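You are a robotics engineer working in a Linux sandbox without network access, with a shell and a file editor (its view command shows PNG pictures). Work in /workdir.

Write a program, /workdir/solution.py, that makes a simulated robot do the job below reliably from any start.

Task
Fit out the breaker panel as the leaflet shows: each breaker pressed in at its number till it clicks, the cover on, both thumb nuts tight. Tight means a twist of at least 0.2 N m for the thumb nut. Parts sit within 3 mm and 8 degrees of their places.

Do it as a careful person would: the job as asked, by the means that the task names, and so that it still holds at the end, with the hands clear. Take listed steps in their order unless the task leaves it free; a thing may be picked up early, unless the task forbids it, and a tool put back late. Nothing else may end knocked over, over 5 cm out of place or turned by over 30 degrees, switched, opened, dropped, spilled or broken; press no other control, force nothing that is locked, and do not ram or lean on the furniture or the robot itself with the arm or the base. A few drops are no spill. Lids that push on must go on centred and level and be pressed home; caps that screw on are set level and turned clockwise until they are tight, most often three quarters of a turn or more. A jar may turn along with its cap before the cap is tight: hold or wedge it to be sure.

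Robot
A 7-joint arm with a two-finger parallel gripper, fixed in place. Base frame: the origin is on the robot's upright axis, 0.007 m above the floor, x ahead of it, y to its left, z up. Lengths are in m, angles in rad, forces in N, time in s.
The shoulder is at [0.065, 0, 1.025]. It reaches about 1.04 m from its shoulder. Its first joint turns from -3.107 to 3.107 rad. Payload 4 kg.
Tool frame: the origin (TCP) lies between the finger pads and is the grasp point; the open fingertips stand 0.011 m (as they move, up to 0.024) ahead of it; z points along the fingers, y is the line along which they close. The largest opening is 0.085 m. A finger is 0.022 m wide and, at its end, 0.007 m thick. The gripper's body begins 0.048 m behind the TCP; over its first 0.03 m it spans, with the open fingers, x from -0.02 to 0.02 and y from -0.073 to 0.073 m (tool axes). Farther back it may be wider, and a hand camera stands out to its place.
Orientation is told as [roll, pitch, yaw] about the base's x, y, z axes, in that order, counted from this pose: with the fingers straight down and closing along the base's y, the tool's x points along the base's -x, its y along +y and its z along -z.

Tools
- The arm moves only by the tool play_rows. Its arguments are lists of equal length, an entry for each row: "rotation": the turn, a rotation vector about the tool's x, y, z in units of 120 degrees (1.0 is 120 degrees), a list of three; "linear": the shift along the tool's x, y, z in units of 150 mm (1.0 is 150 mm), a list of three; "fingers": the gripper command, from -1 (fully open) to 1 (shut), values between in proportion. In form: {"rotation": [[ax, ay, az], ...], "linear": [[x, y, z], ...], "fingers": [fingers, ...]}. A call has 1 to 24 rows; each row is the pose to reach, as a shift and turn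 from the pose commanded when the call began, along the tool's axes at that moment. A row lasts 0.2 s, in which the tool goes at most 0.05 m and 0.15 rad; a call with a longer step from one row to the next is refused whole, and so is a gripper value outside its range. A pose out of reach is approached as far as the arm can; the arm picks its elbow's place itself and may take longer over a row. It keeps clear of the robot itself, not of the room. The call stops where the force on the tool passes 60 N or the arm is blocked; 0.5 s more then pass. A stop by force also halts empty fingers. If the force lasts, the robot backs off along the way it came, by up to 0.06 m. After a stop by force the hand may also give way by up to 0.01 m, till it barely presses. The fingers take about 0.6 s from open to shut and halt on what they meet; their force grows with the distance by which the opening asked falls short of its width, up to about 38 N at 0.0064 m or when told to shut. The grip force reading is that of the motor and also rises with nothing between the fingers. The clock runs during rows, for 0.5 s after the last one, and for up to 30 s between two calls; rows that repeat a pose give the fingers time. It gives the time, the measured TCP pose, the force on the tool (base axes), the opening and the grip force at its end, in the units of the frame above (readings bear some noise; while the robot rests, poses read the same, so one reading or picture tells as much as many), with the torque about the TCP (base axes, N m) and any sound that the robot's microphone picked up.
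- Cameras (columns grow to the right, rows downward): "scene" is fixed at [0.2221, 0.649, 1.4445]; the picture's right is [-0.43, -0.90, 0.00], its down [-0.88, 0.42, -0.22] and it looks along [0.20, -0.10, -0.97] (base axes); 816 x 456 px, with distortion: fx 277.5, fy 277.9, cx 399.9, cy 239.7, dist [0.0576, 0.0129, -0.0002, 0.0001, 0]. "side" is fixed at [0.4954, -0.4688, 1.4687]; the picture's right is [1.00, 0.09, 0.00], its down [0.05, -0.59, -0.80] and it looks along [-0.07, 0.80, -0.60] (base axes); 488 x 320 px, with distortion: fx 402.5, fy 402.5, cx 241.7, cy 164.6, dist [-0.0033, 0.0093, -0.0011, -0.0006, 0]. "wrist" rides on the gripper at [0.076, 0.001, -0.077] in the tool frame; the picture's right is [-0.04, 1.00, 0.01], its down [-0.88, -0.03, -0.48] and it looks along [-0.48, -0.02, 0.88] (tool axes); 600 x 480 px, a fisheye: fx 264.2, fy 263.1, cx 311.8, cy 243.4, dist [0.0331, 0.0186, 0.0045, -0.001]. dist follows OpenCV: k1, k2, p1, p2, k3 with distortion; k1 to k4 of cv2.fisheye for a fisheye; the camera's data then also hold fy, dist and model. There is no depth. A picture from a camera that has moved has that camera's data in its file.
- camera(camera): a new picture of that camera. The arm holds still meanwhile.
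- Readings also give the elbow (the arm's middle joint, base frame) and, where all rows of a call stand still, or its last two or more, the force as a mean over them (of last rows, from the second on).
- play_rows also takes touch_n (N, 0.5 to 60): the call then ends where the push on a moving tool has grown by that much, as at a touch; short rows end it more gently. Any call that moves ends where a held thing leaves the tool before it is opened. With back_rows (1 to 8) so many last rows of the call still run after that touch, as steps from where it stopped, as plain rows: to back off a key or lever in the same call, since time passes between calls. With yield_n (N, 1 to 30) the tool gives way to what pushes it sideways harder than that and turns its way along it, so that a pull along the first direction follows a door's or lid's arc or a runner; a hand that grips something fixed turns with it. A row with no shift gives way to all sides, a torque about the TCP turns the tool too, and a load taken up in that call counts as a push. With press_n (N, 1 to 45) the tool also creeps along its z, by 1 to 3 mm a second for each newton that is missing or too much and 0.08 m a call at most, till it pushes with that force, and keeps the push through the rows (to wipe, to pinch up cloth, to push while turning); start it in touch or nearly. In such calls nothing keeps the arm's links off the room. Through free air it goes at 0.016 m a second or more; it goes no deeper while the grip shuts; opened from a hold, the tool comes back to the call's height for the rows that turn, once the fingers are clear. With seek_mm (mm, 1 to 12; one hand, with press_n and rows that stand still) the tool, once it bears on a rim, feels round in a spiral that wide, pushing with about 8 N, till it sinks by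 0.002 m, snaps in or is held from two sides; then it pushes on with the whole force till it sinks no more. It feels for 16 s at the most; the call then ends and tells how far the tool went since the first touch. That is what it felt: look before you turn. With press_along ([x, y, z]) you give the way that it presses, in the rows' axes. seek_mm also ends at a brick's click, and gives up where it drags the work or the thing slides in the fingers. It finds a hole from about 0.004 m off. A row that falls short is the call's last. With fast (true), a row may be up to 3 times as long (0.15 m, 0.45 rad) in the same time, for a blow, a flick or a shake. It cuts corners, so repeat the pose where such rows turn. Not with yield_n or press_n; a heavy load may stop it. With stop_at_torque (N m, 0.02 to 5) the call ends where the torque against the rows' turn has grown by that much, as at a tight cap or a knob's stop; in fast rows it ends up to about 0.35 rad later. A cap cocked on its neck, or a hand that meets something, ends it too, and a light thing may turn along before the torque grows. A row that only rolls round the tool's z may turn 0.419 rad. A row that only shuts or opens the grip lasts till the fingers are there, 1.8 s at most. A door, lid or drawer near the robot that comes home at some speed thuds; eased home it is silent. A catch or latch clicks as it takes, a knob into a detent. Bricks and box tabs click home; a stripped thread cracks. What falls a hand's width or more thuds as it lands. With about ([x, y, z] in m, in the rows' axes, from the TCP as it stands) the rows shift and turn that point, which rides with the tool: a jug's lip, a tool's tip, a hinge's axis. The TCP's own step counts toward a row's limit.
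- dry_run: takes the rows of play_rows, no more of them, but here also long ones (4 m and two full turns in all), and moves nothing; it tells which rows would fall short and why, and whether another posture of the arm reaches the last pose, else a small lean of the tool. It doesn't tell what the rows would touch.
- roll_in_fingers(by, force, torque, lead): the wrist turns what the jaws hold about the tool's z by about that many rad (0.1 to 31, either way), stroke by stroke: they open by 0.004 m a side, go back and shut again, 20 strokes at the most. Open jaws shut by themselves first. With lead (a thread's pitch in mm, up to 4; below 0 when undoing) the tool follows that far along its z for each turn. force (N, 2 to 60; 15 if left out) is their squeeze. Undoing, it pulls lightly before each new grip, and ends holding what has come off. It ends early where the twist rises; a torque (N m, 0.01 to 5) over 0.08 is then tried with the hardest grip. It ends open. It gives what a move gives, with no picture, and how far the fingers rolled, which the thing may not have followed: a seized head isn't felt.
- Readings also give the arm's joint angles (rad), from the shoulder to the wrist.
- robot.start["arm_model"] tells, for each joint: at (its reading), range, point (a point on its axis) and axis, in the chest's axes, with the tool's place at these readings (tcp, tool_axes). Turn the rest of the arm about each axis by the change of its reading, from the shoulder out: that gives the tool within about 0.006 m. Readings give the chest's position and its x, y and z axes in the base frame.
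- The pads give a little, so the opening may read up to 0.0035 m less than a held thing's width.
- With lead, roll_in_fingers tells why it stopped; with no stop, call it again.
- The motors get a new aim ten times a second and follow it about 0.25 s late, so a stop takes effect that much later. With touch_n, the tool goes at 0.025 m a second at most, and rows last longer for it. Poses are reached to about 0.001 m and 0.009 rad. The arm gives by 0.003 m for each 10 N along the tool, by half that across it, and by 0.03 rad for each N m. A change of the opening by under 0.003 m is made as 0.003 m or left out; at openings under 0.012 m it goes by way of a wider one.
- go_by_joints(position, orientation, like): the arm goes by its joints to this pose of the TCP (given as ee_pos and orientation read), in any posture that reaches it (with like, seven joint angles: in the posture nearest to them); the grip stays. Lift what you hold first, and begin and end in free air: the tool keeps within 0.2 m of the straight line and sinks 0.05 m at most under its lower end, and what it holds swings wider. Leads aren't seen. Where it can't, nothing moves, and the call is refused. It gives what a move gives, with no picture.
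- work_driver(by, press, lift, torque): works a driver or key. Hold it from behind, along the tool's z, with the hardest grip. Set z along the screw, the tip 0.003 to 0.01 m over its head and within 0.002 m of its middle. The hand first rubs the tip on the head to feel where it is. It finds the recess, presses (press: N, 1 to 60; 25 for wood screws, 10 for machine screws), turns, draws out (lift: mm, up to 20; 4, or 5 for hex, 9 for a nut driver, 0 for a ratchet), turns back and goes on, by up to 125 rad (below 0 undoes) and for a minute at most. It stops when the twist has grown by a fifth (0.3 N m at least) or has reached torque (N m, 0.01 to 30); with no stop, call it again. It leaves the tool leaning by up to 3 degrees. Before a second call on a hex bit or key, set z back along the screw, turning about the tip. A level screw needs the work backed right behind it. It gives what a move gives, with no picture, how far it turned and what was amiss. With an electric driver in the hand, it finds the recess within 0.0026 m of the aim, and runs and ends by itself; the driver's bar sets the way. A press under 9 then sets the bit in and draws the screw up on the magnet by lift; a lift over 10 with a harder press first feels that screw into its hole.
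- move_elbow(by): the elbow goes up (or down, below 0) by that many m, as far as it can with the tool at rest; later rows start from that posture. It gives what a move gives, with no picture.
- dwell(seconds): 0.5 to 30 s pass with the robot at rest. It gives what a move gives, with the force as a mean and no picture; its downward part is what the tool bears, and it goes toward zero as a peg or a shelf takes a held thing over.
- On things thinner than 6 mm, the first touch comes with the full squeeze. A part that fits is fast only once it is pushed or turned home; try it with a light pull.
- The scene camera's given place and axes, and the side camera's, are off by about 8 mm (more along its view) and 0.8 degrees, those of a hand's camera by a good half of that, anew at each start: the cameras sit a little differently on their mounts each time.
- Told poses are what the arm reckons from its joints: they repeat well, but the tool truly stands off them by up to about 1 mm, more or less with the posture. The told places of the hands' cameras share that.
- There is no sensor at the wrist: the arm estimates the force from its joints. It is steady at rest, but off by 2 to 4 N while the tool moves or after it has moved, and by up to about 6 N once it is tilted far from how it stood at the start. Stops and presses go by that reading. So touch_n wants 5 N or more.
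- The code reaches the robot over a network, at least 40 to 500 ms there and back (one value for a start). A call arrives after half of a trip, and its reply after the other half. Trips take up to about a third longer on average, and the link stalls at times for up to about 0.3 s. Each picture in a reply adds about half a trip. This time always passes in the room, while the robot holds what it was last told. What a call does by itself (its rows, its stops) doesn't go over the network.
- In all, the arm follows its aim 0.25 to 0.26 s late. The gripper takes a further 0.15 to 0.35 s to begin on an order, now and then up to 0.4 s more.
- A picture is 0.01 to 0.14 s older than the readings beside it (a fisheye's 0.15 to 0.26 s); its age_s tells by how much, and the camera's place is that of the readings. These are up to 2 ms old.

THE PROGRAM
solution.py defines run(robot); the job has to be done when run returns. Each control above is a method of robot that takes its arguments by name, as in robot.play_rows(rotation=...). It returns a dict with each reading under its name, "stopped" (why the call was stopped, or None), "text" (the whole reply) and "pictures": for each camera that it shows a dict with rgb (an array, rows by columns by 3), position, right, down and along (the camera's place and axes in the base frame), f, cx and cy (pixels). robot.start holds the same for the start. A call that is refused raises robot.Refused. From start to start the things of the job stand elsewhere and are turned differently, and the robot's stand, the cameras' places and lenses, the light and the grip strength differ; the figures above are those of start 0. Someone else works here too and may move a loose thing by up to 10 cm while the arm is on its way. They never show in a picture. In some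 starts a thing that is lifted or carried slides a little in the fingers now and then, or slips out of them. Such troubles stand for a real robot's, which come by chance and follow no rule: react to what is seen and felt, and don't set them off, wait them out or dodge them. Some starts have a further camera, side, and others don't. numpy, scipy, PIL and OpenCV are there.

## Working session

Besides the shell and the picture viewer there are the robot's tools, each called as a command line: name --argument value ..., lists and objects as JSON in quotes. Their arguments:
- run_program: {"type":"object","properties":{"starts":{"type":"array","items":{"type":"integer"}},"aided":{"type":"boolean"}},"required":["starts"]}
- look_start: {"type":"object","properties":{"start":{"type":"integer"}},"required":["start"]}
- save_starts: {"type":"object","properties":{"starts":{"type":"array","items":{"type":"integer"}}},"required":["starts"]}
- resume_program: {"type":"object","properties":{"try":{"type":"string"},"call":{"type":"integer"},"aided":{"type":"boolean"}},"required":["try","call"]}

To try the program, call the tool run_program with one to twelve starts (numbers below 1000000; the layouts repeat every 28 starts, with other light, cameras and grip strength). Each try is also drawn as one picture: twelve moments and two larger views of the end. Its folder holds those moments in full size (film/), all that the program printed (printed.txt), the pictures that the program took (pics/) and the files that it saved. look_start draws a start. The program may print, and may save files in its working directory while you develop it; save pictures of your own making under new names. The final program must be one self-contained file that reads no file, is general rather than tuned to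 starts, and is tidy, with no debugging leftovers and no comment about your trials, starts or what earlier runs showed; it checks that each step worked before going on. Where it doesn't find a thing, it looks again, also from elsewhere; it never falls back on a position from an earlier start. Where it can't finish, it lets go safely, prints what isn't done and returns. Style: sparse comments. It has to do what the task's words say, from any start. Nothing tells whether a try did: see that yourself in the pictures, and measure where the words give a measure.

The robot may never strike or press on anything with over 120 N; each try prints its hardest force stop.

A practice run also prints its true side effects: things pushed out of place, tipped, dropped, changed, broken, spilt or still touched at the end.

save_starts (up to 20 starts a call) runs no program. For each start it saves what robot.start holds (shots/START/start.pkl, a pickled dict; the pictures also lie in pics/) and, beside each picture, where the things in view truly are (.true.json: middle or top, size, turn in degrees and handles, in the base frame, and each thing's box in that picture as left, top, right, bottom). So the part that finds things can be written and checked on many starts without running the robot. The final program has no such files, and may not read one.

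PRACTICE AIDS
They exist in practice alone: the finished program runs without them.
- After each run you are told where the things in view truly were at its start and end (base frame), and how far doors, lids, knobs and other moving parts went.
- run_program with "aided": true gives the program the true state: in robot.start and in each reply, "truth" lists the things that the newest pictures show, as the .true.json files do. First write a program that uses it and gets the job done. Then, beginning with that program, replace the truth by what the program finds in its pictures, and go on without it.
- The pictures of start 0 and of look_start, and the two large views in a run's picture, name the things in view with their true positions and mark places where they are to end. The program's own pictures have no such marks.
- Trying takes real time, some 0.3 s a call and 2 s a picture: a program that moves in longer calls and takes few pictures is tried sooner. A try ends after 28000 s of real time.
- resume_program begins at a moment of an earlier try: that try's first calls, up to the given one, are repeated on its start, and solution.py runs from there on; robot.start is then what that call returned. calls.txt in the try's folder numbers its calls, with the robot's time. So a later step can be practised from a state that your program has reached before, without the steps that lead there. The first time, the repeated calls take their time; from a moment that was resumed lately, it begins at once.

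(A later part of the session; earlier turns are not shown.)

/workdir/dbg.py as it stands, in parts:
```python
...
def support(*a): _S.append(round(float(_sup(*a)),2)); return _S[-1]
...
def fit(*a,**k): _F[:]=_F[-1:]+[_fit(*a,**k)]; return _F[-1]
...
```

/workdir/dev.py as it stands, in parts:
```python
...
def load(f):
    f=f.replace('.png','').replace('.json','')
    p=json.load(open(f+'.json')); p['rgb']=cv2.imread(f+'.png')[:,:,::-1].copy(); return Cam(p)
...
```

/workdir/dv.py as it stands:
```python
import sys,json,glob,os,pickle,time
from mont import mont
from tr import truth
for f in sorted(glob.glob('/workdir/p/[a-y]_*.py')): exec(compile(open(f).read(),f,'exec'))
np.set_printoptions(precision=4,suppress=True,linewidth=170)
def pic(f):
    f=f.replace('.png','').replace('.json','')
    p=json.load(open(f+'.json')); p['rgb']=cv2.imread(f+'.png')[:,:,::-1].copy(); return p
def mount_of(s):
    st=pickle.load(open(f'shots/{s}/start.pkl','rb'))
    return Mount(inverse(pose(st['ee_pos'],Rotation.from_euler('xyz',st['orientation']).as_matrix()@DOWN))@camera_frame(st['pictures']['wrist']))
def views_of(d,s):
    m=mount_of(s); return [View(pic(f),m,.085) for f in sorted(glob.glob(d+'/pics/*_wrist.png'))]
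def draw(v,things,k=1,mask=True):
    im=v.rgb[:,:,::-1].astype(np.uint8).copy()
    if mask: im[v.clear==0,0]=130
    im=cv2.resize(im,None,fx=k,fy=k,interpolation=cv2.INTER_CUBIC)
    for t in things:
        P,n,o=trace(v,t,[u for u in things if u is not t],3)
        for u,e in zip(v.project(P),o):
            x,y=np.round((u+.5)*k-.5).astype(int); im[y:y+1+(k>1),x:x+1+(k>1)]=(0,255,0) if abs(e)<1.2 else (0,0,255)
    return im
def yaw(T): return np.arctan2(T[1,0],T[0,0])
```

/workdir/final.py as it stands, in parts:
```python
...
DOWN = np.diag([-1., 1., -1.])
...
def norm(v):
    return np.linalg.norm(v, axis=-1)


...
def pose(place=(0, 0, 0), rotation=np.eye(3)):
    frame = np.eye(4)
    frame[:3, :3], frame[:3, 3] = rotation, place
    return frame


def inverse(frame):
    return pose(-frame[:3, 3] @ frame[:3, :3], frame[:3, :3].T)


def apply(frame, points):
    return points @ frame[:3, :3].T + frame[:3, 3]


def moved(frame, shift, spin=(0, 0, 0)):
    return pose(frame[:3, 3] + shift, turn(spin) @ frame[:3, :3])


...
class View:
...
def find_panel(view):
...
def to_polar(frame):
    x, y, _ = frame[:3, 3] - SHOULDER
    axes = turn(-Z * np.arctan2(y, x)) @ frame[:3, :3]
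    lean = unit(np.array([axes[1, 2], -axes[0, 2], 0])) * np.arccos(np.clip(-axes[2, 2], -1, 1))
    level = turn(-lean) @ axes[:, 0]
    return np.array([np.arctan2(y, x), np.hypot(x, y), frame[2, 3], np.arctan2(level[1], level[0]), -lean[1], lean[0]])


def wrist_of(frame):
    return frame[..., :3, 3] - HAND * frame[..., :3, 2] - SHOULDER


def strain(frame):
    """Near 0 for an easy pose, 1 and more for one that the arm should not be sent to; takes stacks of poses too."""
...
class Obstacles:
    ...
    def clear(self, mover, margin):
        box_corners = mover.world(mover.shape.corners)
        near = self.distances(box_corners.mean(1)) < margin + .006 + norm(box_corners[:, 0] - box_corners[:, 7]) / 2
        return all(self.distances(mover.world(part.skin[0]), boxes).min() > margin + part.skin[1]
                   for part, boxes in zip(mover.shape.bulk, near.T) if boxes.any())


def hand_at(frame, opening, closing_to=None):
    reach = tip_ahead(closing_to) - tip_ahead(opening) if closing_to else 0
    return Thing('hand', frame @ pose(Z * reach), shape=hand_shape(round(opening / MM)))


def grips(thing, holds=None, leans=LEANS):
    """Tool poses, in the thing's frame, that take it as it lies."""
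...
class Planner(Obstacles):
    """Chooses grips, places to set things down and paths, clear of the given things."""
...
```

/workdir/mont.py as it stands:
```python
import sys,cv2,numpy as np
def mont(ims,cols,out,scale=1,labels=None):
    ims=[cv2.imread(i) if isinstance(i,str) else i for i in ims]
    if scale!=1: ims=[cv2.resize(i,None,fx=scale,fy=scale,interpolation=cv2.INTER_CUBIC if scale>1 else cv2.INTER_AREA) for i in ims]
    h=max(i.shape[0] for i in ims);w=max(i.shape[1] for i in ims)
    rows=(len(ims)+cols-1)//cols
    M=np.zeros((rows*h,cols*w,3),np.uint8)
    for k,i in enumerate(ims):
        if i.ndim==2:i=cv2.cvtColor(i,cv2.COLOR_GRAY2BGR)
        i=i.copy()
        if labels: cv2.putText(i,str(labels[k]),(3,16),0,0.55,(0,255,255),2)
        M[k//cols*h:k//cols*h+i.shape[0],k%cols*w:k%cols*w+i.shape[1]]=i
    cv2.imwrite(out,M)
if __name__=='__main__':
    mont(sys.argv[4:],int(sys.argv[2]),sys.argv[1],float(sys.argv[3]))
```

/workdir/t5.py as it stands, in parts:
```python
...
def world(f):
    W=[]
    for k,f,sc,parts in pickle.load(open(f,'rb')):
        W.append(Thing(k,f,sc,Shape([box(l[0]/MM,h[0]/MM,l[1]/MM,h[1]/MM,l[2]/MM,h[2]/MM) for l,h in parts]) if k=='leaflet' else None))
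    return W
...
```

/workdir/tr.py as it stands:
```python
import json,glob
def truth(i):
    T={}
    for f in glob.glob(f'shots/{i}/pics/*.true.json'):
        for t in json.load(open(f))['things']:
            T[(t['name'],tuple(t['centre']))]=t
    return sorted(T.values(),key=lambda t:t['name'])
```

run_program --starts '[40,41,42,43,44,45,46,47]'

```text
start 40: the program ran to its end; ended at 140 s after 67 calls; force stops 0; side effects: none; picture: runs/016_start40/film.png
truly, at the start (base frame, m): panel cover middle [0.618, 0.288, 0.758], turned 101.0 degrees; forty amp breaker middle [0.268, 0.825, 0.772], turned -70.0 degrees; twenty amp breaker middle [0.064, 0.574, 0.76], turned -111.0 degrees; fifteen amp breaker middle [0.183, 0.685, 0.76], turned 99.0 degrees; thirty amp breaker middle [0.19, 0.872, 0.772], turned -121.0 degrees; twenty amp breaker middle [-0.014, 0.707, 0.76], turned -56.0 degrees; thumb nut middle [0.331, 0.295, 0.756], turned -17.0 degrees; thumb nut middle [0.478, 0.104, 0.756], turned -105.0 degrees
truly, at the end (base frame, m): panel cover middle [0.618, 0.288, 0.758], turned 101.0 degrees; forty amp breaker middle [0.268, 0.825, 0.772], turned -70.0 degrees; twenty amp breaker middle [0.064, 0.574, 0.76], turned -111.0 degrees; fifteen amp breaker middle [0.183, 0.685, 0.76], turned 99.0 degrees; thirty amp breaker middle [0.19, 0.872, 0.772], turned -121.0 degrees; twenty amp breaker middle [-0.014, 0.707, 0.76], turned -56.0 degrees; thumb nut middle [0.331, 0.295, 0.756], turned -17.0 degrees; thumb nut middle [0.478, 0.104, 0.756], turned -105.0 degrees
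Trying again: there is no way to take the 40 A breaker.
Trying again: there is no way to take the 40 A breaker.
Trying again: there is no way to take the 40 A breaker.
LEFT [40, 20, 15, 30, 20, 'cover', 'nut', 'nut'] 171s

start 41: the program ran to its end; ended at 995 s after 545 calls; force stops 0; side effects: none; picture: runs/016_start41/film.png
truly, at the start (base frame, m): panel cover middle [0.655, -0.251, 0.744], turned -36.0 degrees; forty amp breaker middle [0.448, 0.416, 0.758], turned -173.0 degrees; twenty amp breaker middle [0.361, 0.263, 0.746], turned 58.0 degrees; fifteen amp breaker middle [0.357, 0.405, 0.746], turned 126.0 degrees; thirty amp breaker middle [0.534, 0.278, 0.758], turned -19.0 degrees; twenty amp breaker middle [0.398, 0.542, 0.746], turned 106.0 degrees; thumb nut middle [0.396, -0.281, 0.742], turned -173.0 degrees; thumb nut middle [0.385, -0.228, 0.742], turned -51.0 degrees; leaflet middle [0.783, 0.207, 0.872], turned -90.0 degrees
truly, at the end (base frame, m): panel cover middle [0.655, -0.251, 0.744], turned -36.0 degrees; forty amp breaker middle [0.475, 0.156, 0.778], turned -94.0 degrees; twenty amp breaker middle [0.473, 0.119, 0.778], turned -93.0 degrees; fifteen amp breaker middle [0.471, 0.095, 0.778], turned -93.0 degrees; thirty amp breaker middle [0.469, 0.058, 0.779], turned -94.0 degrees; twenty amp breaker middle [0.466, 0.022, 0.778], turned -94.0 degrees; thumb nut middle [0.396, -0.281, 0.742], turned -173.0 degrees; thumb nut middle [0.385, -0.228, 0.742], turned -51.0 degrees
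Trying again: the fingers met something beside the 40 A breaker.
Trying again: the arm stopped on its way: stopped in row 2: the arm was blocked; the commanded pose is now the measured one.
Trying again: there is no way to take the cover.
Trying again: there is no way to take the cover.
Trying again: there is no way to take the cover.
LEFT ['cover', 'nut', 'nut'] 1284s

start 42: the program ran to its end; ended at 2 s after 1 calls; force stops 0; side effects: none; picture: runs/016_start42/film.png
truly, at the start (base frame, m): panel cover middle [0.689, -0.343, 0.74], turned 158.0 degrees; forty amp breaker middle [0.643, 0.335, 0.755], turned 17.0 degrees; twenty amp breaker middle [0.527, 0.284, 0.743], turned -94.0 degrees; fifteen amp breaker middle [0.279, 0.436, 0.743], turned 26.0 degrees; thirty amp breaker middle [0.605, 0.439, 0.755], turned -96.0 degrees; twenty amp breaker middle [0.505, 0.408, 0.743], turned -63.0 degrees; thumb nut middle [0.344, -0.128, 0.738], turned 92.0 degrees; thumb nut middle [0.38, -0.231, 0.738], turned -164.0 degrees; leaflet middle [0.751, 0.072, 0.855], turned -70.0 degrees
truly, at the end (base frame, m): panel cover middle [0.689, -0.343, 0.74], turned 158.0 degrees; forty amp breaker middle [0.643, 0.335, 0.755], turned 17.0 degrees; twenty amp breaker middle [0.527, 0.284, 0.743], turned -94.0 degrees; fifteen amp breaker middle [0.279, 0.436, 0.743], turned 26.0 degrees; thirty amp breaker middle [0.605, 0.439, 0.755], turned -96.0 degrees; twenty amp breaker middle [0.505, 0.408, 0.743], turned -63.0 degrees; thumb nut middle [0.344, -0.128, 0.738], turned 92.0 degrees; thumb nut middle [0.38, -0.231, 0.738], turned -164.0 degrees; leaflet middle [0.751, 0.072, 0.855], turned -70.0 degrees
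~~~~~~~~~~~~~~~^^
  File "solution.py", line 1311, in g
    try: r=f(self,*a,**k)
           ~^^^^^^^^^^^^^
  File "solution.py", line 961, in measure_panel
    first = self.look_from(from_polar(start + step * np.copysign(.5, .3 - start), radius, 1.07, CAMERA_RIGHT))
  File "solution.py", line 953, in look_from
    self.arm.swing(frame)
    ~~~~~~~~~~~~~~^^^^^^^
  File "solution.py", line 680, in swing
    self.follow(sweep([to_polar(self.frame), to_polar(goal)]))
    ~~~~~~~~~~~^^^^^^^^^^^^^^^^^^^^^^^^^^^^^^^^^^^^^^^^^^^^^^^
  File "solution.py", line 669, in follow
    raise Setback(f'the arm stopped on its way: {self.stopped}')
<run_path>.Setback: the arm stopped on its way: out of reach

LEFT [40, 20, 15, 30, 20, 'cover', 'nut', 'nut'] 1s

start 43: the program ran to its end; ended at 1005 s after 548 calls; force stops 0; side effects: none; picture: runs/016_start43/film.png
truly, at the start (base frame, m): panel cover middle [0.744, 0.267, 0.746], turned -100.0 degrees; forty amp breaker middle [0.216, 0.606, 0.76], turned -80.0 degrees; twenty amp breaker middle [0.155, 0.362, 0.748], turned 18.0 degrees; fifteen amp breaker middle [0.093, 0.463, 0.748], turned 150.0 degrees; thirty amp breaker middle [0.094, 0.716, 0.76], turned 47.0 degrees; twenty amp breaker middle [0.0, 0.55, 0.748], turned 18.0 degrees; thumb nut middle [0.331, 0.26, 0.744], turned 98.0 degrees; thumb nut middle [0.51, 0.078, 0.744], turned -74.0 degrees; leaflet middle [0.494, 0.646, 0.873], turned -53.0 degrees
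truly, at the end (base frame, m): panel cover middle [0.348, 0.398, 0.798], turned -40.0 degrees; forty amp breaker middle [0.304, 0.437, 0.779], turned -41.0 degrees; twenty amp breaker middle [0.331, 0.413, 0.779], turned -41.0 degrees; fifteen amp breaker middle [0.349, 0.398, 0.779], turned -41.0 degrees; thirty amp breaker middle [0.376, 0.374, 0.779], turned -41.0 degrees; twenty amp breaker middle [0.403, 0.351, 0.779], turned -41.0 degrees; thumb nut middle [0.278, 0.484, 0.798], turned 3.0 degrees; thumb nut middle [0.511, 0.08, 0.744], turned -77.0 degrees
Trying again: the arm stopped on its way: stopped in row 10: the held thing left the tool; the commanded pose is now the measured one.
Trying again: the nut does not take on its stud.
Trying again: the nut does not take on its stud.
LEFT ['nut', 'nut'] 1223s

start 44: the program ran to its end; ended at 932 s after 519 calls; force stops 0; side effects: none; picture: runs/016_start44/film.png
truly, at the start (base frame, m): panel cover middle [0.545, -0.322, 0.751], turned 15.0 degrees; forty amp breaker middle [0.577, 0.327, 0.765], turned -11.0 degrees; twenty amp breaker middle [0.417, 0.266, 0.753], turned 131.0 degrees; fifteen amp breaker middle [0.459, 0.427, 0.774], turned -100.0 degrees; thirty amp breaker middle [0.471, 0.508, 0.765], turned 172.0 degrees; twenty amp breaker middle [0.339, 0.431, 0.753], turned -29.0 degrees; thumb nut middle [0.541, -0.16, 0.749], turned 107.0 degrees; thumb nut middle [0.424, -0.152, 0.749], turned -158.0 degrees; leaflet middle [0.792, 0.036, 0.871], turned -93.0 degrees
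truly, at the end (base frame, m): panel cover middle [0.499, 0.062, 0.804], turned -88.0 degrees; forty amp breaker middle [0.497, 0.121, 0.784], turned -88.0 degrees; twenty amp breaker middle [0.498, 0.085, 0.784], turned -88.0 degrees; fifteen amp breaker middle [0.499, 0.061, 0.784], turned -88.0 degrees; thirty amp breaker middle [0.501, 0.025, 0.784], turned -88.0 degrees; twenty amp breaker middle [0.502, -0.011, 0.784], turned -88.0 degrees; thumb nut middle [0.514, 0.172, 0.804], turned -18.0 degrees; thumb nut middle [0.522, -0.048, 0.804], turned -64.0 degrees; leaflet middle [0.792, 0.036, 0.871], turned -93.0 degrees
LEFT [] 1000s

start 45: the program ran to its end; ended at 241 s after 133 calls; force stops 0; side effects: none; picture: runs/016_start45/film.png
truly, at the start (base frame, m): panel cover middle [0.672, 0.209, 0.755], turned 93.0 degrees; forty amp breaker middle [0.157, 0.594, 0.77], turned 39.0 degrees; twenty amp breaker middle [0.075, 0.432, 0.757], turned 84.0 degrees; fifteen amp breaker middle [0.015, 0.52, 0.78], turned -43.0 degrees; thirty amp breaker middle [0.132, 0.823, 0.77], turned -51.0 degrees; twenty amp breaker middle [-0.015, 0.721, 0.757], turned 24.0 degrees; thumb nut middle [0.375, 0.143, 0.753], turned 69.0 degrees; thumb nut middle [0.409, 0.053, 0.753], turned 26.0 degrees; leaflet middle [0.46, 0.684, 0.882], turned -58.0 degrees
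truly, at the end (base frame, m): panel cover middle [0.672, 0.209, 0.755], turned 93.0 degrees; forty amp breaker middle [0.254, 0.445, 0.79], turned -43.0 degrees; twenty amp breaker middle [0.061, 0.431, 0.757], turned 61.0 degrees; fifteen amp breaker middle [0.015, 0.52, 0.78], turned -43.0 degrees; thirty amp breaker middle [0.132, 0.823, 0.77], turned -51.0 degrees; twenty amp breaker middle [-0.015, 0.721, 0.757], turned 24.0 degrees; thumb nut middle [0.375, 0.143, 0.753], turned 69.0 degrees; thumb nut middle [0.409, 0.053, 0.753], turned 26.0 degrees
Trying again: the arm stopped on its way: stopped in row 6: the held thing left the tool; the commanded pose is now the measured one.
Trying again: the arm stopped on its way: out of reach.
Trying again: the arm stopped on its way: out of reach.
LEFT [20, 15, 30, 20, 'cover', 'nut', 'nut'] 250s

start 46: the program ran to its end; ended at 1178 s after 563 calls; force stops 0; side effects: none; picture: runs/016_start46/film.png
truly, at the start (base frame, m): panel cover middle [0.561, 0.173, 0.747], turned 126.0 degrees; forty amp breaker middle [0.116, 0.734, 0.763], turned -97.0 degrees; twenty amp breaker middle [0.006, 0.605, 0.75], turned 154.0 degrees; fifteen amp breaker middle [0.036, 0.489, 0.75], turned 26.0 degrees; thirty amp breaker middle [0.213, 0.661, 0.763], turned -164.0 degrees; twenty amp breaker middle [-0.048, 0.726, 0.75], turned -90.0 degrees; thumb nut middle [0.267, 0.231, 0.745], turned -16.0 degrees; thumb nut middle [0.407, 0.074, 0.745], turned -162.0 degrees
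truly, at the end (base frame, m): panel cover middle [0.28, 0.455, 0.805], turned -47.0 degrees; forty amp breaker middle [0.237, 0.503, 0.783], turned -48.0 degrees; twenty amp breaker middle [0.263, 0.474, 0.783], turned -47.0 degrees; fifteen amp breaker middle [0.281, 0.455, 0.783], turned -48.0 degrees; thirty amp breaker middle [0.307, 0.426, 0.783], turned -48.0 degrees; twenty amp breaker middle [0.334, 0.398, 0.783], turned -48.0 degrees; thumb nut middle [0.214, 0.558, 0.805], turned 52.0 degrees; thumb nut middle [0.377, 0.381, 0.805], turned 116.0 degrees; leaflet middle [0.495, 0.702, 0.865], turned -37.0 degrees
Trying again: the 30 A breaker is not where it was.
LEFT [] 1215s

start 47: the program ran to its end; ended at 470 s after 171 calls; force stops 0; side effects: none; picture: runs/016_start47/film.png
truly, at the start (base frame, m): panel cover middle [0.61, 0.238, 0.743], turned -36.0 degrees; forty amp breaker middle [0.144, 0.689, 0.758], turned -142.0 degrees; twenty amp breaker middle [0.024, 0.649, 0.746], turned -29.0 degrees; fifteen amp breaker middle [0.103, 0.533, 0.746], turned 37.0 degrees; thirty amp breaker middle [0.247, 0.733, 0.758], turned -31.0 degrees; twenty amp breaker middle [-0.011, 0.73, 0.746], turned 25.0 degrees; thumb nut middle [0.394, 0.284, 0.741], turned 86.0 degrees; thumb nut middle [0.396, 0.192, 0.741], turned -145.0 degrees
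truly, at the end (base frame, m): panel cover middle [0.61, 0.238, 0.743], turned -36.0 degrees; forty amp breaker middle [0.298, 0.506, 0.79], turned -50.0 degrees; twenty amp breaker middle [0.024, 0.649, 0.746], turned -29.0 degrees; fifteen amp breaker middle [0.103, 0.533, 0.746], turned 37.0 degrees; thirty amp breaker middle [0.247, 0.733, 0.758], turned -31.0 degrees; twenty amp breaker middle [-0.011, 0.73, 0.746], turned 25.0 degrees; thumb nut middle [0.394, 0.284, 0.741], turned 86.0 degrees; thumb nut middle [0.396, 0.192, 0.741], turned -145.0 degrees
Trying again: the arm stopped on its way: stopped in row 2: the held thing left the tool; the commanded pose is now the measured one.
Trying again: no 40 A breaker is seen.
Trying again: no 40 A breaker is seen.
LEFT [40, 20, 15, 30, 20, 'cover', 'nut', 'nut'] 644s
```

```bash
cd /workdir; for s in 41; do grep -n -B3 -A2 SETBACK runs/016_start$s/log.txt | cut -c1-330; done; echo; sed -n 1,2p runs/016_start42/log.txt; echo; grep -n -A100 'next_move nut' runs/016_start43/log.txt | cut -c1-260 | grep -v settle | head -36
```

```text
10-#79 t193 next_move 40 c0.6 w0.039 o0.061 [ 0.77 0.65 0.77 1.6 -0.02 0.79] -> 1 [ 0.84 0.65 0.8 1.91 0.26 -0.74] 
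11-#81 t194 close_look 40 [0.79 0.77] [ 0.4 0.1 -0.5 -4.2 0. -0. ] 
12- #86 play_rows {stopped: "stopped in row 2: the force on the tool changed by as much as was asked; the commanded pose now lies on the rows line as far along as the tool got" ee_pos: [0.5275 0.4567 0.7868] contact_force: [-0.3 -2.3 -0.4] opening: 0.0611}
13:#86 SETBACK in pick: the fingers met something beside the 40 A breaker
14-#114 t260 survey [40 [0.505 0.477 0.756] 0.0 30 [0.534 0.277 0.757] 0.0 20 [0.362 0.263 0.744] 0.0 20 [0.397 0.541 0.744] 0.0 15 [0.358 0.404 0.744] 0.0 cover [0.651 -0.248 0.745] 1.0 nut [0.398 -0.281 0.741] 1.0 nut [0.386 -0.229 0.741] 1.0 leaflet [0.776 0.2 0.884] 1.0] 67s
15-#114 t260 next_move 40 c0.6 w0.039 o0.061 [ 0.77 0.65 0.77 1.62 -0.04 0.78] -> 1 [ 0.83 0.65 0.8 1.92 0.27 -0.74] 
--
117-#407 t697 remeasure [0.89 0.9 0.79] [-0.4 0.4 -1.8 7.6 -8. 9.8] 
118-#407 t697 sight [ 0.2 0. -1.1 0. 0. -0. ] 
119- #408 play_rows {stopped: stopped in row 2: the arm was blocked; the commanded pose is now the measured one ee_pos: [0.465 0.0219 0.8256] contact_force: [-0.7 -2.2 -1.1] opening: 0.0403 stops so far: 1}
120:#408 SETBACK in settle: the arm stopped on its way: stopped in row 2: the arm was blocked; the commanded pose is now the measured one
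121-#454 t800 survey [20 [0.393 0.544 0.765] 1.0 cover [0.493 0.112 0.743] 1.0 leaflet [0.776 0.2 0.884] 1.0] 65s
122-#454 t800 next_move 20 c0.3 w0.039 o0.061 [1.02 0.64 0.8 1.73 0. 0. ] -> None 

 #1 play_rows {ee_pos: [0.5011 -0.0452 1.0613] contact_force: [-1.3 -0.2 -1.0] opening: 0.085 out of reach approached as far as the arm can: row 7 row 7: joint 6 7 at its end 1 is at the shoulder; short by 0.004 m and 0.052 rad}
#1 SETBACK in measure_panel: the arm stopped on its way: out of reach

100:#331 t484 next_move nut c0.5 w0.025 o0.047 [0.77 0.38 0.76 0.06 0. 0. ] -> None 
101-#333 t488 close_look nut [0.81 0.8] [ 0.4 0.1 0.1 0. 0. 65.1] 
102-#341 t498 pick 0.0248 0.56 [-0.2 -0.5 0.1 -4. -6. -0.1] [ 0.2 0.7 -0.8 2.1 0.9 0.7 -0.8] 
103-#343 t503 sight [-0.2 -0.4 -0.2 0. 0. 1.8] 
105-#351 t530 start_thread False [ 0.7 1. 4.3 -6.3 9. -1192.2] 
106- #352 play_rows {stopped: stopped in row 10: the held thing left the tool; the commanded pose is now the measured one ee_pos: [0.2767 0.4805 0.8539] contact_force: [0.7 -0.2 1.6] opening: 0.0}
108-#352 SETBACK in start_thread: the arm stopped on its way: stopped in row 10: the held thing left the tool; the commanded pose is now the measured one
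109-#392 t594 survey [nut [0.51 0.078 0.744] 1.0 leaflet [0.485 0.64 0.886] 1.0] 10s
110:#392 t594 next_move nut c0.1 w0.025 o0.047 [ 0.17 0.46 0.76 -0.19 0. 0. ] -> None 
111-#395 t608 close_look nut [0.15 0.86] [ 0.7 -0. 0.1 0. 0. -24.3] 
112-#403 t620 pick 0.0248 0.83 [-0.3 -0.1 0.2 0.8 -4. -0.7] [-0.4 0.9 -0.9 1.8 0.9 0.9 -1. ] 
113-#406 t627 sight [-0. -0.2 -0.2 0. 0. 1.9] 
115-#414 t652 start_thread False [ -4.2 -6.5 33.4 -2.2 0.8 -1194.4] 
117-#422 t679 start_thread False [ -3.1 -6.5 31.9 0.3 -3.2 -1197.4] 
119-#429 t705 start_thread False [ -3.7 -7.3 30.6 -2.3 1.9 -1201.4] 
121-#435 t729 start_thread False [ -3.2 -7.6 30.6 0. 0. -1201.4] 
123-#443 t756 start_thread False [ -5.4 0.4 30.5 0.4 -4.2 -1207.4] 
124-#487 t825 survey [nut [0.51 0.078 0.744] 1.0 leaflet [0.485 0.64 0.886] 1.0] 10s
125:#487 t825 next_move nut c0.1 w0.025 o0.047 [ 0.17 0.46 0.76 -0.24 0. 0. ] -> None 
126-#490 t840 close_look nut [0.16 0.87] [ 0.8 0.1 0.1 0. 0. -24.6] 
127-#498 t850 pick 0.0248 0.82 [-0.2 -0.2 0.6 -6.6 0.4 3.5] [-0.4 0.9 -0.9 1.8 0.9 0.9 -1. ] 
128-#501 t858 sight [-0. -0.2 -0.1 0. 0. 1.6] 
130-#509 t883 start_thread False [ -6.1 2.8 29.1 -2.1 -0.2 -1202.1] 
132-#517 t911 start_thread False [ -3.8 3.6 29.9 5.1 2.7 -1193.1] 
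134-#525 t938 start_thread False [ -3.2 -6. 27.6 -3.9 -3.6 -1200.1] 
136-#533 t965 start_thread False [ -3.9 3.6 27.4 -4.8 -4.8 -1195.1] 
138-#541 t992 start_thread False [ -2.7 2. 27.8 -6.6 -8.2 -1197.1] 
```

```bash
cd /workdir && sed -n '2p;109,118p;122,140p' runs/016_start41/log.txt | cut -c1-300; echo; python - <<'E'
from dv import *
for s in (14,42):
    p=json.load(open(f'shots/14/pics/000_wrist.json' if s==14 else 'runs/016_start42/pics/000_wrist.json')); print(p['position'],p['right'])
for s in range(0,40,3):
    st=pickle.load(open(f'shots/{s}/start.pkl','rb')); print(s,to_polar(pose(st['ee_pos'],Rotation.from_euler('xyz',st['orientation']).as_matrix()@DOWN)).round(2),np.round(st['joint angles'],1))
E
echo; tail -n +13 runs/016_start45/log.txt | cut -c1-330; echo; tail -n +2 runs/016_start47/log.txt | cut -c1-230
```

```text
#60 t133 survey [40 [0.448 0.416 0.757] 0.0 30 [0.534 0.277 0.756] 0.0 20 [0.398 0.543 0.744] 0.0 20 [0.362 0.263 0.744] 0.0 15 [0.358 0.404 0.745] 0.0 cover [0.653 -0.25 0.745] 1.0 nut [0.397 -0.281 0.741] 1.0 leaflet [0.776 0.2 0.884] 1.0] 134s
#393 t686 remeasure [0.88 0.88 0.79] [-0.5 0.6 -1.7 10.4 -4.4 9.9] 
#393 t686 sight [ 0.1 0.1 -1.3 0. 0. -0.1] 
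#396 t689 settle [ 2.7 1. -3.3 -0.9 4.8 -2.4] 
#397 t690 press False [-11.3 -45.3 17.9] [ 3.4 -0.8 18.1 4.2 -1.8 2.4] 
#400 t692 remeasure [0.88 0.88 0.81] [-0.4 0.4 -1.8 9. -7. 9.4] 
#400 t692 sight [ 0.2 0.1 -1.1 0. 0. -0. ] 
#403 t695 settle [ 2.7 -1.7 -1.3 4.1 4.8 -2.3] 
#404 t695 press False [ -0.9 -49.2 12.3] [ 2.9 2.2 16.9 8.2 -2.7 4.3] 
#407 t697 remeasure [0.89 0.9 0.79] [-0.4 0.4 -1.8 7.6 -8. 9.8] 
#407 t697 sight [ 0.2 0. -1.1 0. 0. -0. ] 
#454 t800 next_move 20 c0.3 w0.039 o0.061 [1.02 0.64 0.8 1.73 0. 0. ] -> None 
#456 t835 close_look 20 [0.9 0.79] [ 0.5 -0.4 -0.3 0. 0. 3. ] 
#464 t845 pick 0.0403 0.8 [ 0.1 0.2 -1.6 3. 1.6 -8.2] [ 0.8 1.1 -0.7 1. 0.6 1.3 1.4] 
#468 t855 remeasure [0.88 0.88 0.8] [-1.5 0. -0.8 0.8 26.3 11. ] 
#468 t855 sight [ 0.1 0.4 -0. 0. 0. 0.3] 
#471 t858 settle [-0.9 -0.6 -0.5 -4. -3.6 0.2] 
#474 t863 remeasure [0.86 0.86 0.82] [-0.9 0.3 -1.1 6. 10.6 5. ] 
#474 t863 sight [-0. 0.2 -1.1 0. 0. -0. ] 
#477 t866 settle [ 3. 0.1 -0.5 0.9 7.4 4.9] 
 #483 play_rows {ee_pos: [0.4658 0.02 0.8091] contact_force: [-5.5 -17.1 18.9] opening: 0.0403 heard: snap stops so far: 1}
#483 t870 press True [ -5.5 -17.1 18.9] [ 4.4 0. -0.1 -0. -3.4 -9.9] 
#513 t914 survey [cover [0.491 0.08 0.743] 1.0 nut [0.398 -0.282 0.741] 1.0 nut [0.387 -0.23 0.741] 1.0 leaflet [0.776 0.2 0.884] 1.0] 22s
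#541 t970 survey [cover [0.651 -0.249 0.745] 1.0 nut [0.398 -0.281 0.741] 1.0 nut [0.387 -0.229 0.741] 1.0 leaflet [0.776 0.2 0.884] 1.0] 24s
#541 t970 next_move cover c0.2 w0.011 o0.033 [-0.33 0.65 0.76 -0.3 0. 0. ] -> None 
#543 t991 close_look cover [0.17 0.94] [ 4.8 1.5 -4.7 0. 0. 0.7] 
#543 t991 pick False 

[0.2153, 0.3529, 1.0949] [0.0849, 0.9959, 0.0324]
[0.3809, -0.0379, 1.1332] [0.0777, 0.997, 0.0028]
0 [ 1.57  0.46  1.06  1.57  0.   -0.  ] [ 1.6  0.4  0.   1.4 -0.   1.4  1.6]
3 [ 0.58  0.49  1.02  2.56  0.   -0.  ] [ 0.4  0.5 -0.3  1.3  0.1  1.3  2.5]
6 [0.27 0.44 1.02 2.87 0.   0.  ] [-0.3  0.5 -0.9  1.5  0.4  1.3  2.5]
9 [1.06 0.39 1.01 2.08 0.   0.  ] [ 1.   0.2 -0.   1.7  0.   1.2  2.1]
12 [ 0.51  0.41  1.12  2.63  0.   -0.  ] [ 0.2  0.3 -0.5  1.4  0.1  1.6  2.5]
15 [0.41 0.4  1.04 2.73 0.   0.  ] [-0.1  0.3 -0.6  1.6  0.2  1.3  2.6]
18 [0.87 0.42 1.1  2.27 0.   0.  ] [ 0.9  0.3  0.   1.4 -0.   1.5  2.3]
21 [0.85 0.48 1.02 2.29 0.   0.  ] [ 0.9  0.4  0.   1.4 -0.   1.3  2.3]
24 [ 1.14  0.41  1.09  1.99 -0.    0.  ] [ 1.1  0.2 -0.   1.4  0.   1.5  2. ]
27 [0.72 0.38 1.02 2.42 0.   0.  ] [ 0.6  0.2 -0.2  1.7  0.   1.2  2.4]
30 [1.34 0.45 1.09 1.8  0.   0.  ] [ 1.3  0.3  0.   1.3 -0.   1.5  1.8]
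33 [0.93 0.41 1.06 2.21 0.   0.  ] [ 0.9  0.2  0.   1.5 -0.   1.4  2.2]
36 [0.41 0.4  1.08 2.73 0.   0.  ] [-0.3  0.4 -1.1  1.5  0.4  1.5  2.4]
39 [-0.28  0.45  1.03 -2.86  0.   -0.  ] [ 0.3  0.4  0.8  1.5 -0.3  1.4 -2.6]

#71 t128 remeasure [0.91 0.91 0.89] [0.2 0.3 0.6 9.4 3.2 6.3] 
#71 t128 sight [-0.3 0.1 0.2 0. 0. 0.3] 
#74 t131 settle [ 0.2 -0.9 0.1 -3.1 -0.7 0.9] 
 #81 play_rows {ee_pos: [0.2543 0.4453 0.8233] contact_force: [-1.5 -5.5 19.5] opening: 0.0424 heard: snap}
#81 t137 press True [-1.5 -5.5 19.5] [ 0.4 -0.5 0.4 -3.1 0.7 -0.9] 
#84 t142 next_move 20 c2.5 w0.043 o0.065 [ 1.54 0.41 0.77 -0.08 0. -0. ] -> 0 [ 1.63 0.43 0.77 -1.24 -0. -0. ] 
#86 t147 close_look 20 [0.96 0.88] [0.6 0.4 0.6 2.1 0. 0. ] 
#94 t159 pick 0.0428 0.95 [-0. 0. -0.4 11.7 1.8 2.1] [ 1.2 0.7 -0.5 1.9 0.5 0.7 -0.5] 
 #95 play_rows {stopped: stopped in row 6: the held thing left the tool; the commanded pose is now the measured one ee_pos: [0.0517 0.4188 0.8039] contact_force: [0.7 0.7 -0.3] opening: 0.022}
 #98 play_rows {stopped: "stopped in row 5: the force on the tool changed by as much as was asked; the commanded pose now lies on the rows line as far along as the tool got" ee_pos: [0.0729 0.4108 0.793] contact_force: [0.9 1.5 -0.5] opening: 0.0}
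#114 t190 survey [30 [0.131 0.825 0.768] 0.0 20 [-0.017 0.722 0.755] 0.0 20 [0.061 0.431 0.755] 0.0 15 [0.014 0.52 0.778] 1.0 cover [0.672 0.21 0.753] 1.0 nut [0.375 0.143 0.751] 1.0 nut [0.41 0.052 0.751] 1.0 leaflet [0.449 0.674 0.893] 1.0] 10s
#114 t190 next_move 20 c0.8 w0.043 o0.065 [ 1.72 0.72 0.77 -1.29 0.22 -0.75] -> 1 [ 1.48 0.62 0.81 -1.48 -0.07 0.78] 
 #115 play_rows {ee_pos: [-0.0645 0.6896 1.0516] contact_force: [2.4 -2.1 -1.4] opening: 0.0848 out of reach approached as far as the arm can: "row 8 row 8: the arm would meet the robots body; short by 0.021 m and 0.07 rad"}
#115 SETBACK in pick: the arm stopped on its way: out of reach
#130 t226 survey [30 [0.131 0.825 0.768] 0.0 20 [0.061 0.432 0.755] 0.0 20 [-0.017 0.722 0.755] 0.0 15 [0.014 0.521 0.778] 1.0 cover [0.672 0.21 0.753] 1.0 nut [0.376 0.143 0.751] 1.0 nut [0.41 0.053 0.751] 1.0 leaflet [0.449 0.674 0.893] 1.0] 10s
#130 t226 next_move 20 c0.7 w0.043 o0.065 [ 1.72 0.72 0.77 -1.29 0.22 -0.75] -> 1 [ 1.48 0.63 0.81 -1.48 -0.07 0.78] 
 #131 play_rows {ee_pos: [-0.0629 0.6902 1.0529] contact_force: [2.3 -1.5 -1.3] opening: 0.0848 out of reach approached as far as the arm can: "row 8 row 8: the arm would meet the robots body; short by 0.021 m and 0.07 rad"}
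#131 SETBACK in pick: the arm stopped on its way: out of reach

#35 t62 survey [40 [0.144 0.689 0.757] 0.0 30 [0.246 0.733 0.757] 0.0 20 [0.024 0.649 0.745] 0.0 20 [-0.011 0.73 0.745] 0.0 15 [0.103 0.533 0.744] 0.0 cover [0.61 0.238 0.742] 1.0 nut [0.396 0.191 0.741] 1.0 nut [0.394 0.284 0.741
#35 t62 next_move 40 c3.0 w0.041 o0.063 [ 1.43 0.71 0.77 2.38 -0. -0. ] -> 0 [ 1.41 0.64 0.77 -1.41 0. 0. ] 
#38 t85 close_look 40 [0.95 0.9] [ 0.5 0.1 0.1 -3.8 -0. -0. ] 
#45 t96 pick 0.0418 0.95 [ 0.3 -0. 0.1 -2.2 -0.3 0.2] [ 1.3 1.3 -0.9 0.5 0.9 1.5 2.2] 
#48 t105 remeasure [0.95 0.95 0.95] [ 0. 0. 0. -0.2 -2.4 -1.4] 
#52 t111 next_move 40 c1.1 w0.041 o0.063 [ 1.43 0.64 0.77 -1.43 0.11 -0.78] -> 1 [ 1.39 0.64 0.8 1.75 0.14 -0.77] 
#54 t114 close_look 40 [0.9 0.79] [ 0.3 0. 0.3 -3.5 0. -0. ] 
#60 t124 pick 0.041 0.91 [ 0. 0.4 -0.5 0.8 -1.8 0.7] [ 1.8 1.2 -0. 1. 0.8 1.3 -2.1] 
#63 t132 remeasure [0.93 0.93 0.55] [-3.1 0.1 -1.1 3.1 50.6 0.4] TAKEN [-3.1 0.1 -1.1 3.1 50.6 0.4] 
#67 t138 next_move 40 c0.5 w0.041 o0.063 [1.38 0.64 0.8 1.77 0. 0. ] -> None 
#69 t141 close_look 40 [0.95 0.75] [ 1.4 -0.1 0.2 0. 0. -4. ] 
#77 t153 pick 0.041 0.92 [0.4 0.1 0.1 0.2 3. 8.2] [ 1.1 1.1 -0.8 0.9 0.7 1.3 1.4] 
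#81 t163 remeasure [0.88 0.88 0.87] [-0.7 0.4 0.3 7.2 17.9 -4.1] 
#81 t163 sight [-0. 0.3 0.2 0. 0. 0.1] 
 #83 play_rows {stopped: stopped in row 2: the held thing left the tool; the commanded pose is now the measured one ee_pos: [0.2845 0.4838 0.8954] contact_force: [0.2 -2.4 -0.8] opening: 0.031}
#83 SETBACK in settle: the arm stopped on its way: stopped in row 2: the held thing left the tool; the commanded pose is now the measured one
#129 t293 survey [30 [0.246 0.732 0.757] 0.0 20 [0.024 0.648 0.745] 0.0 20 [-0.011 0.729 0.745] 0.0 15 [0.103 0.532 0.744] 0.0 cover [0.61 0.238 0.742] 1.0 nut [0.395 0.191 0.741] 1.0 nut [0.394 0.283 0.741] 1.0 leaflet [0.556 0.6
#169 t436 survey [30 [0.247 0.733 0.757] 0.0 20 [0.024 0.648 0.745] 0.0 20 [-0.011 0.729 0.745] 0.0 15 [0.103 0.532 0.744] 0.0 cover [0.61 0.238 0.743] 1.0 nut [0.395 0.191 0.741] 1.0 nut [0.394 0.283 0.741] 1.0 leaflet [0.556 0.6
```

```bash
cd /workdir && head -qn1 runs/016_start4*/log.txt | cut -c1-200; python mont.py v/a.png 5 0.5 $(ls runs/016_start41/pics/*_wrist.png | sed -n 2,11p)
```

```text
#19 t33 measure_panel [0.3139 0.4832 0.7474] -0.7424 0.9673 0.9 [-1.3 0.6 3.4 4.8 -2.5 -3. ] 
#19 t30 measure_panel [0.4703 0.0948 0.7338] -1.6349 0.9319 0.8 [-4.2 -1.9 11.1 -1.2 1.2 -8.8] 
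 #1 play_rows {ee_pos: [0.5011 -0.0452 1.0613] contact_force: [-1.3 -0.2 -1.0] opening: 0.085 out of reach approached as far as the arm can: row 7 row 7: joint 6 7 at its end 1 is at the shoulder; sho
#19 t31 measure_panel [0.3482 0.3987 0.7362] -0.7105 0.9413 0.86 [-0.5 -4.2 2.1 1. -0.7 4.9] 
#18 t27 measure_panel [0.4984 0.0608 0.7409] -1.5374 0.942 0.86 [ -0.6 1.9 -4.4 -8.8 -2.6 -11.7] 
#19 t33 measure_panel [0.3009 0.4017 0.743] -0.7482 1.0163 0.85 [ 1.7 3.3 -2.1 -0.5 10.9 -2.2] 
#19 t40 measure_panel [0.2804 0.4552 0.736] -0.8257 1.0294 0.84 [ 1.7 0.4 -2.6 5. 2.2 -10.7] 
#19 t36 measure_panel [0.3234 0.4393 0.733] -0.8479 0.9865 0.76 [-0.1 -1.6 -4.5 0.5 0.6 -5.3] 
```

View /workdir/v/a.png

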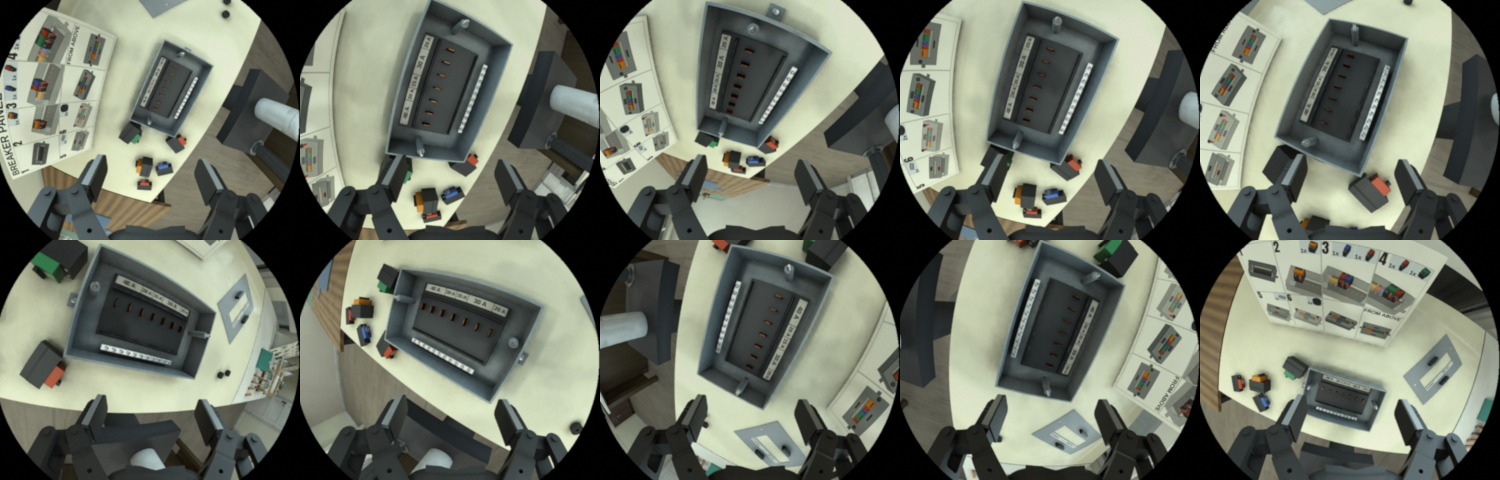

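```bash
cd /workdir && cat > t6.py <<'E'
from dv import *
for d in sys.argv[1:]:
    fs=sorted(glob.glob(d+'/pics/*_wrist.png'))
    m=mount_of(15)
    vs=[View(pic(f),m,.085) for f in fs[1:10]]
    panel=find_panel(vs[0]); print(d,panel.frame[:3,3])
    for r in ((20, 14, 9, 6, 4, 3, 3),(9,6,4,3,3),(9,6,4,3,3),(9,6,4,3,3)):
        panel=fit(vs,panel,slack=(.02, .02, .03, 0, 0, .1), reaches=r,calibrate=True)
        print(panel.frame[:3,3],round(panel.scale,4),round(support(vs,panel),3),(inverse(m.told)@m.frame)[:3,3]*1e3,[round(support([v],panel),2).item() for v in vs])
E
python t6.py runs/016_start41 runs/016_start47 runs/016_start46
```

```text
runs/016_start41 [0.4609 0.0927 0.7137]
[0.4703 0.0948 0.7338] 0.9319 0.767 [-4.2032 -1.8957 11.1039] [0.5, 0.79, 0.76, 0.86, 0.81, 0.84, 0.8, 0.77, 0.79]
[0.4703 0.0948 0.7338] 0.9258 0.768 [-4.1916 -2.2958 12.6368] [0.51, 0.79, 0.76, 0.86, 0.81, 0.84, 0.8, 0.77, 0.79]
[0.4703 0.0948 0.7338] 0.9251 0.768 [-4.1861 -2.3449 12.8293] [0.51, 0.79, 0.76, 0.86, 0.81, 0.84, 0.8, 0.77, 0.79]
[0.4703 0.0948 0.7338] 0.925 0.768 [-4.1891 -2.3535 12.859 ] [0.51, 0.79, 0.76, 0.86, 0.81, 0.84, 0.8, 0.77, 0.79]
runs/016_start47 [0.3257 0.4393 0.7237]
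[0.3234 0.4393 0.733 ] 0.9864 0.75 [-0.1206 -1.6314 -4.511 ] [0.68, 0.77, 0.73, 0.74, 0.76, 0.77, 0.7, 0.79, 0.78]
[0.3234 0.4393 0.733 ] 0.9867 0.75 [-0.126  -1.6202 -4.6066] [0.68, 0.77, 0.73, 0.74, 0.76, 0.77, 0.7, 0.79, 0.78]
[0.3234 0.4393 0.733 ] 0.9867 0.75 [-0.1248 -1.6212 -4.6089] [0.68, 0.77, 0.73, 0.74, 0.76, 0.77, 0.7, 0.79, 0.78]
[0.3234 0.4393 0.733 ] 0.9867 0.75 [-0.1246 -1.6213 -4.6087] [0.68, 0.77, 0.73, 0.74, 0.76, 0.77, 0.7, 0.79, 0.78]
runs/016_start46 [0.2878 0.4531 0.7464]
[0.2804 0.4552 0.736 ] 1.0294 0.826 [ 1.7428  0.3864 -2.6206] [0.7, 0.86, 0.8, 0.87, 0.88, 0.84, 0.86, 0.8, 0.81]
[0.2804 0.4552 0.736 ] 1.0297 0.826 [ 1.745   0.4094 -2.7049] [0.7, 0.86, 0.8, 0.87, 0.88, 0.84, 0.86, 0.8, 0.81]
[0.2804 0.4552 0.736 ] 1.0297 0.826 [ 1.748   0.4122 -2.7089] [0.7, 0.86, 0.8, 0.87, 0.88, 0.84, 0.86, 0.8, 0.81]
[0.2804 0.4552 0.736 ] 1.0297 0.826 [ 1.7481  0.4124 -2.7104] [0.7, 0.86, 0.8, 0.87, 0.88, 0.84, 0.86, 0.8, 0.81]
```

```bash
cd /workdir && python mont.py v/a.png 2 0.9 $(ls runs/016_start45/film/*.png | sed -n 10p) $(ls runs/016_start40/film/*.png | sed -n 12p); python - <<'E'
from dv import *
for s in (45,40,41,47): print(json.load(open(f'runs/016_start{s}/pics/000_scene.json'))['position'])
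from t5 import world
W=world('runs/016_start40/world.pkl'); P=W[0]
for kind in (40,30):
    t=[t for t in W if t.kind==kind][0]; pl=Planner([u for u in W if u is not t],P.frame[2,3],None)
    print(kind,to_polar(pose(t.centre))[:2])
    o=sorted(((norm(wrist_of(t.frame@g.frame)),g) for g in grips(t)),key=lambda e:e[0])
    for st,g in o[:16:2]:
        f=t.frame@g.frame; print(round(st,3),round(g.width,3),g.cost,to_polar(f).round(2),round(strain(f),2),round(strain(moved(f,Z*.075)),2),[u.kind for u in W if u is not t and not Obstacles([u]).clear(hand_at(f,g.width+.009,g.width),.0015)])
L=W[-1]; print(L.frame,L.shape.low,L.shape.high)
print([ (t['centre'],t['size'],t['yaw']) for s in (12,) for t in truth(s) if 'leaf' in t['name']])
E
```

```text
[0.3968, 0.6455, 1.4578]
[0.0554, 0.6507, 1.4605]
[0.2223, 0.6437, 1.4476]
[0.3993, 0.4973, 1.4452]
40 [1.3258 0.8514]
0.639 0.072 1.6 [1.3  0.82 0.78 0.62 0.77 0.55] 0.05 0.0 ['leaflet']
0.644 0.072 1.3 [1.31 0.83 0.78 0.61 0.77 0.54] 0.03 0.0 ['leaflet']
0.647 0.072 1.2 [1.31 0.83 0.77 0.61 0.77 0.54] 0.02 0.0 ['leaflet']
0.659 0.072 1.6 [1.3  0.83 0.78 0.62 0.64 0.45] 0.0 0.0 ['leaflet']
0.663 0.072 1.3 [1.31 0.83 0.78 0.61 0.64 0.45] 0.0 0.0 ['leaflet']
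0.666 0.072 1.2 [1.31 0.83 0.78 0.61 0.64 0.45] 0.0 0.0 ['leaflet']
0.687 0.072 1.6 [1.31 0.83 0.79 0.61 0.51 0.36] 0.0 0.05 ['leaflet']
0.69 0.072 1.3 [1.31 0.83 0.78 0.61 0.51 0.36] 0.0 0.11 ['leaflet']
30 [1.4244 0.8829]
0.632 0.072 1.6 [ 1.44  0.85  0.78 -0.4   0.87 -0.37] 0.4 0.38 []
0.637 0.072 1.3 [ 1.44  0.86  0.78 -0.4   0.87 -0.36] 0.41 0.39 []
0.641 0.072 1.2 [ 1.43  0.86  0.77 -0.39  0.87 -0.36] 0.42 0.39 []
0.658 0.072 1.6 [ 1.44  0.85  0.78 -0.4   0.72 -0.3 ] 0.36 0.16 []
0.662 0.072 1.3 [ 1.44  0.86  0.78 -0.39  0.72 -0.3 ] 0.35 0.15 []
0.666 0.072 1.2 [ 1.43  0.86  0.78 -0.39  0.73 -0.3 ] 0.34 0.15 []
0.692 0.072 1.6 [ 1.44  0.86  0.79 -0.4   0.58 -0.24] 0.04 0.17 []
0.695 0.072 1.3 [ 1.44  0.86  0.78 -0.39  0.58 -0.24] 0.13 0.24 []
[[ 0.9987 -0.0508  0.      0.4769]
 [ 0.0508  0.9987  0.      0.1051]
 [ 0.      0.      1.      0.7476]
 [ 0.      0.      0.      1.    ]] [-0.0134 -0.0134 -0.0001] [0.0134 0.0134 0.0159]
[]
```

View /workdir/v/a.png

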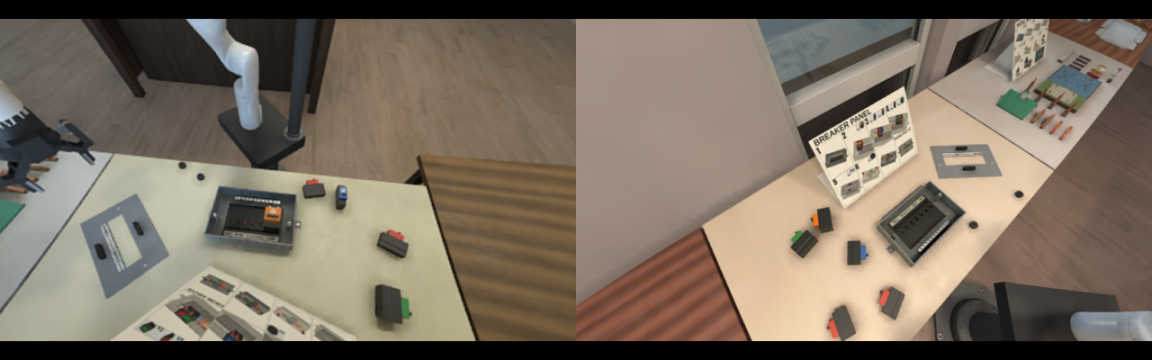

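```bash
cd /workdir && python - <<'E'
from dv import *
from t5 import world
TL={}
for s in range(40):
    T=truth(s)
    for t in T:
        if 'leaf' in t['name']: TL[s%28]=t
print(sorted({(tuple(t['size']),round(t['foot_top_z'][1]-t['foot_top_z'][0],3)) for t in TL.values()}))
for f in sorted(glob.glob('v/w*.pkl')+glob.glob('runs/016*/world.pkl')):
    s=int(f.split('start')[1][:2]) if 'start' in f else int(f[3:5])
    W=world(f); L=[t for t in W if t.kind=='leaflet'][0]; t=TL.get(s%28)
    if t:
        c=apply(inverse(L.frame),np.array(t['centre']))
        print(s,'hull x',(np.array([L.shape.low[0],L.shape.high[0]])-c[0]).round(3),'true centre y',c[1].round(3),t['size'],round(np.degrees(yaw(L.frame))-t['yaw'],1))
    else: print(s,'width',(L.shape.high-L.shape.low)[0].round(3))
E
python mont.py v/a.png 2 1 $(ls runs/016_start40/pics/*_wrist.png | sed -n '11p;17p')
```

```text
[((0.412, 0.189, 0.261), 0.26), ((0.421, 0.193, 0.266), 0.266), ((0.433, 0.198, 0.273), 0.273), ((0.438, 0.201, 0.276), 0.277)]
40 width 0.459
41 hull x [-0.225  0.238] true centre y 0.115 [0.438, 0.201, 0.276] 0.3
43 width 0.445
44 width 0.438
45 width 0.451
46 width 0.459
47 width 0.462
13 hull x [-0.223  0.221] true centre y 0.117 [0.438, 0.201, 0.276] -0.5
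15 width 0.444
16 width 0.443
19 width 0.463
21 width 0.441
24 hull x [-0.22   0.231] true centre y 0.12 [0.433, 0.198, 0.273] -0.8
26 width 0.436
34 width 0.454
35 width 0.452
```

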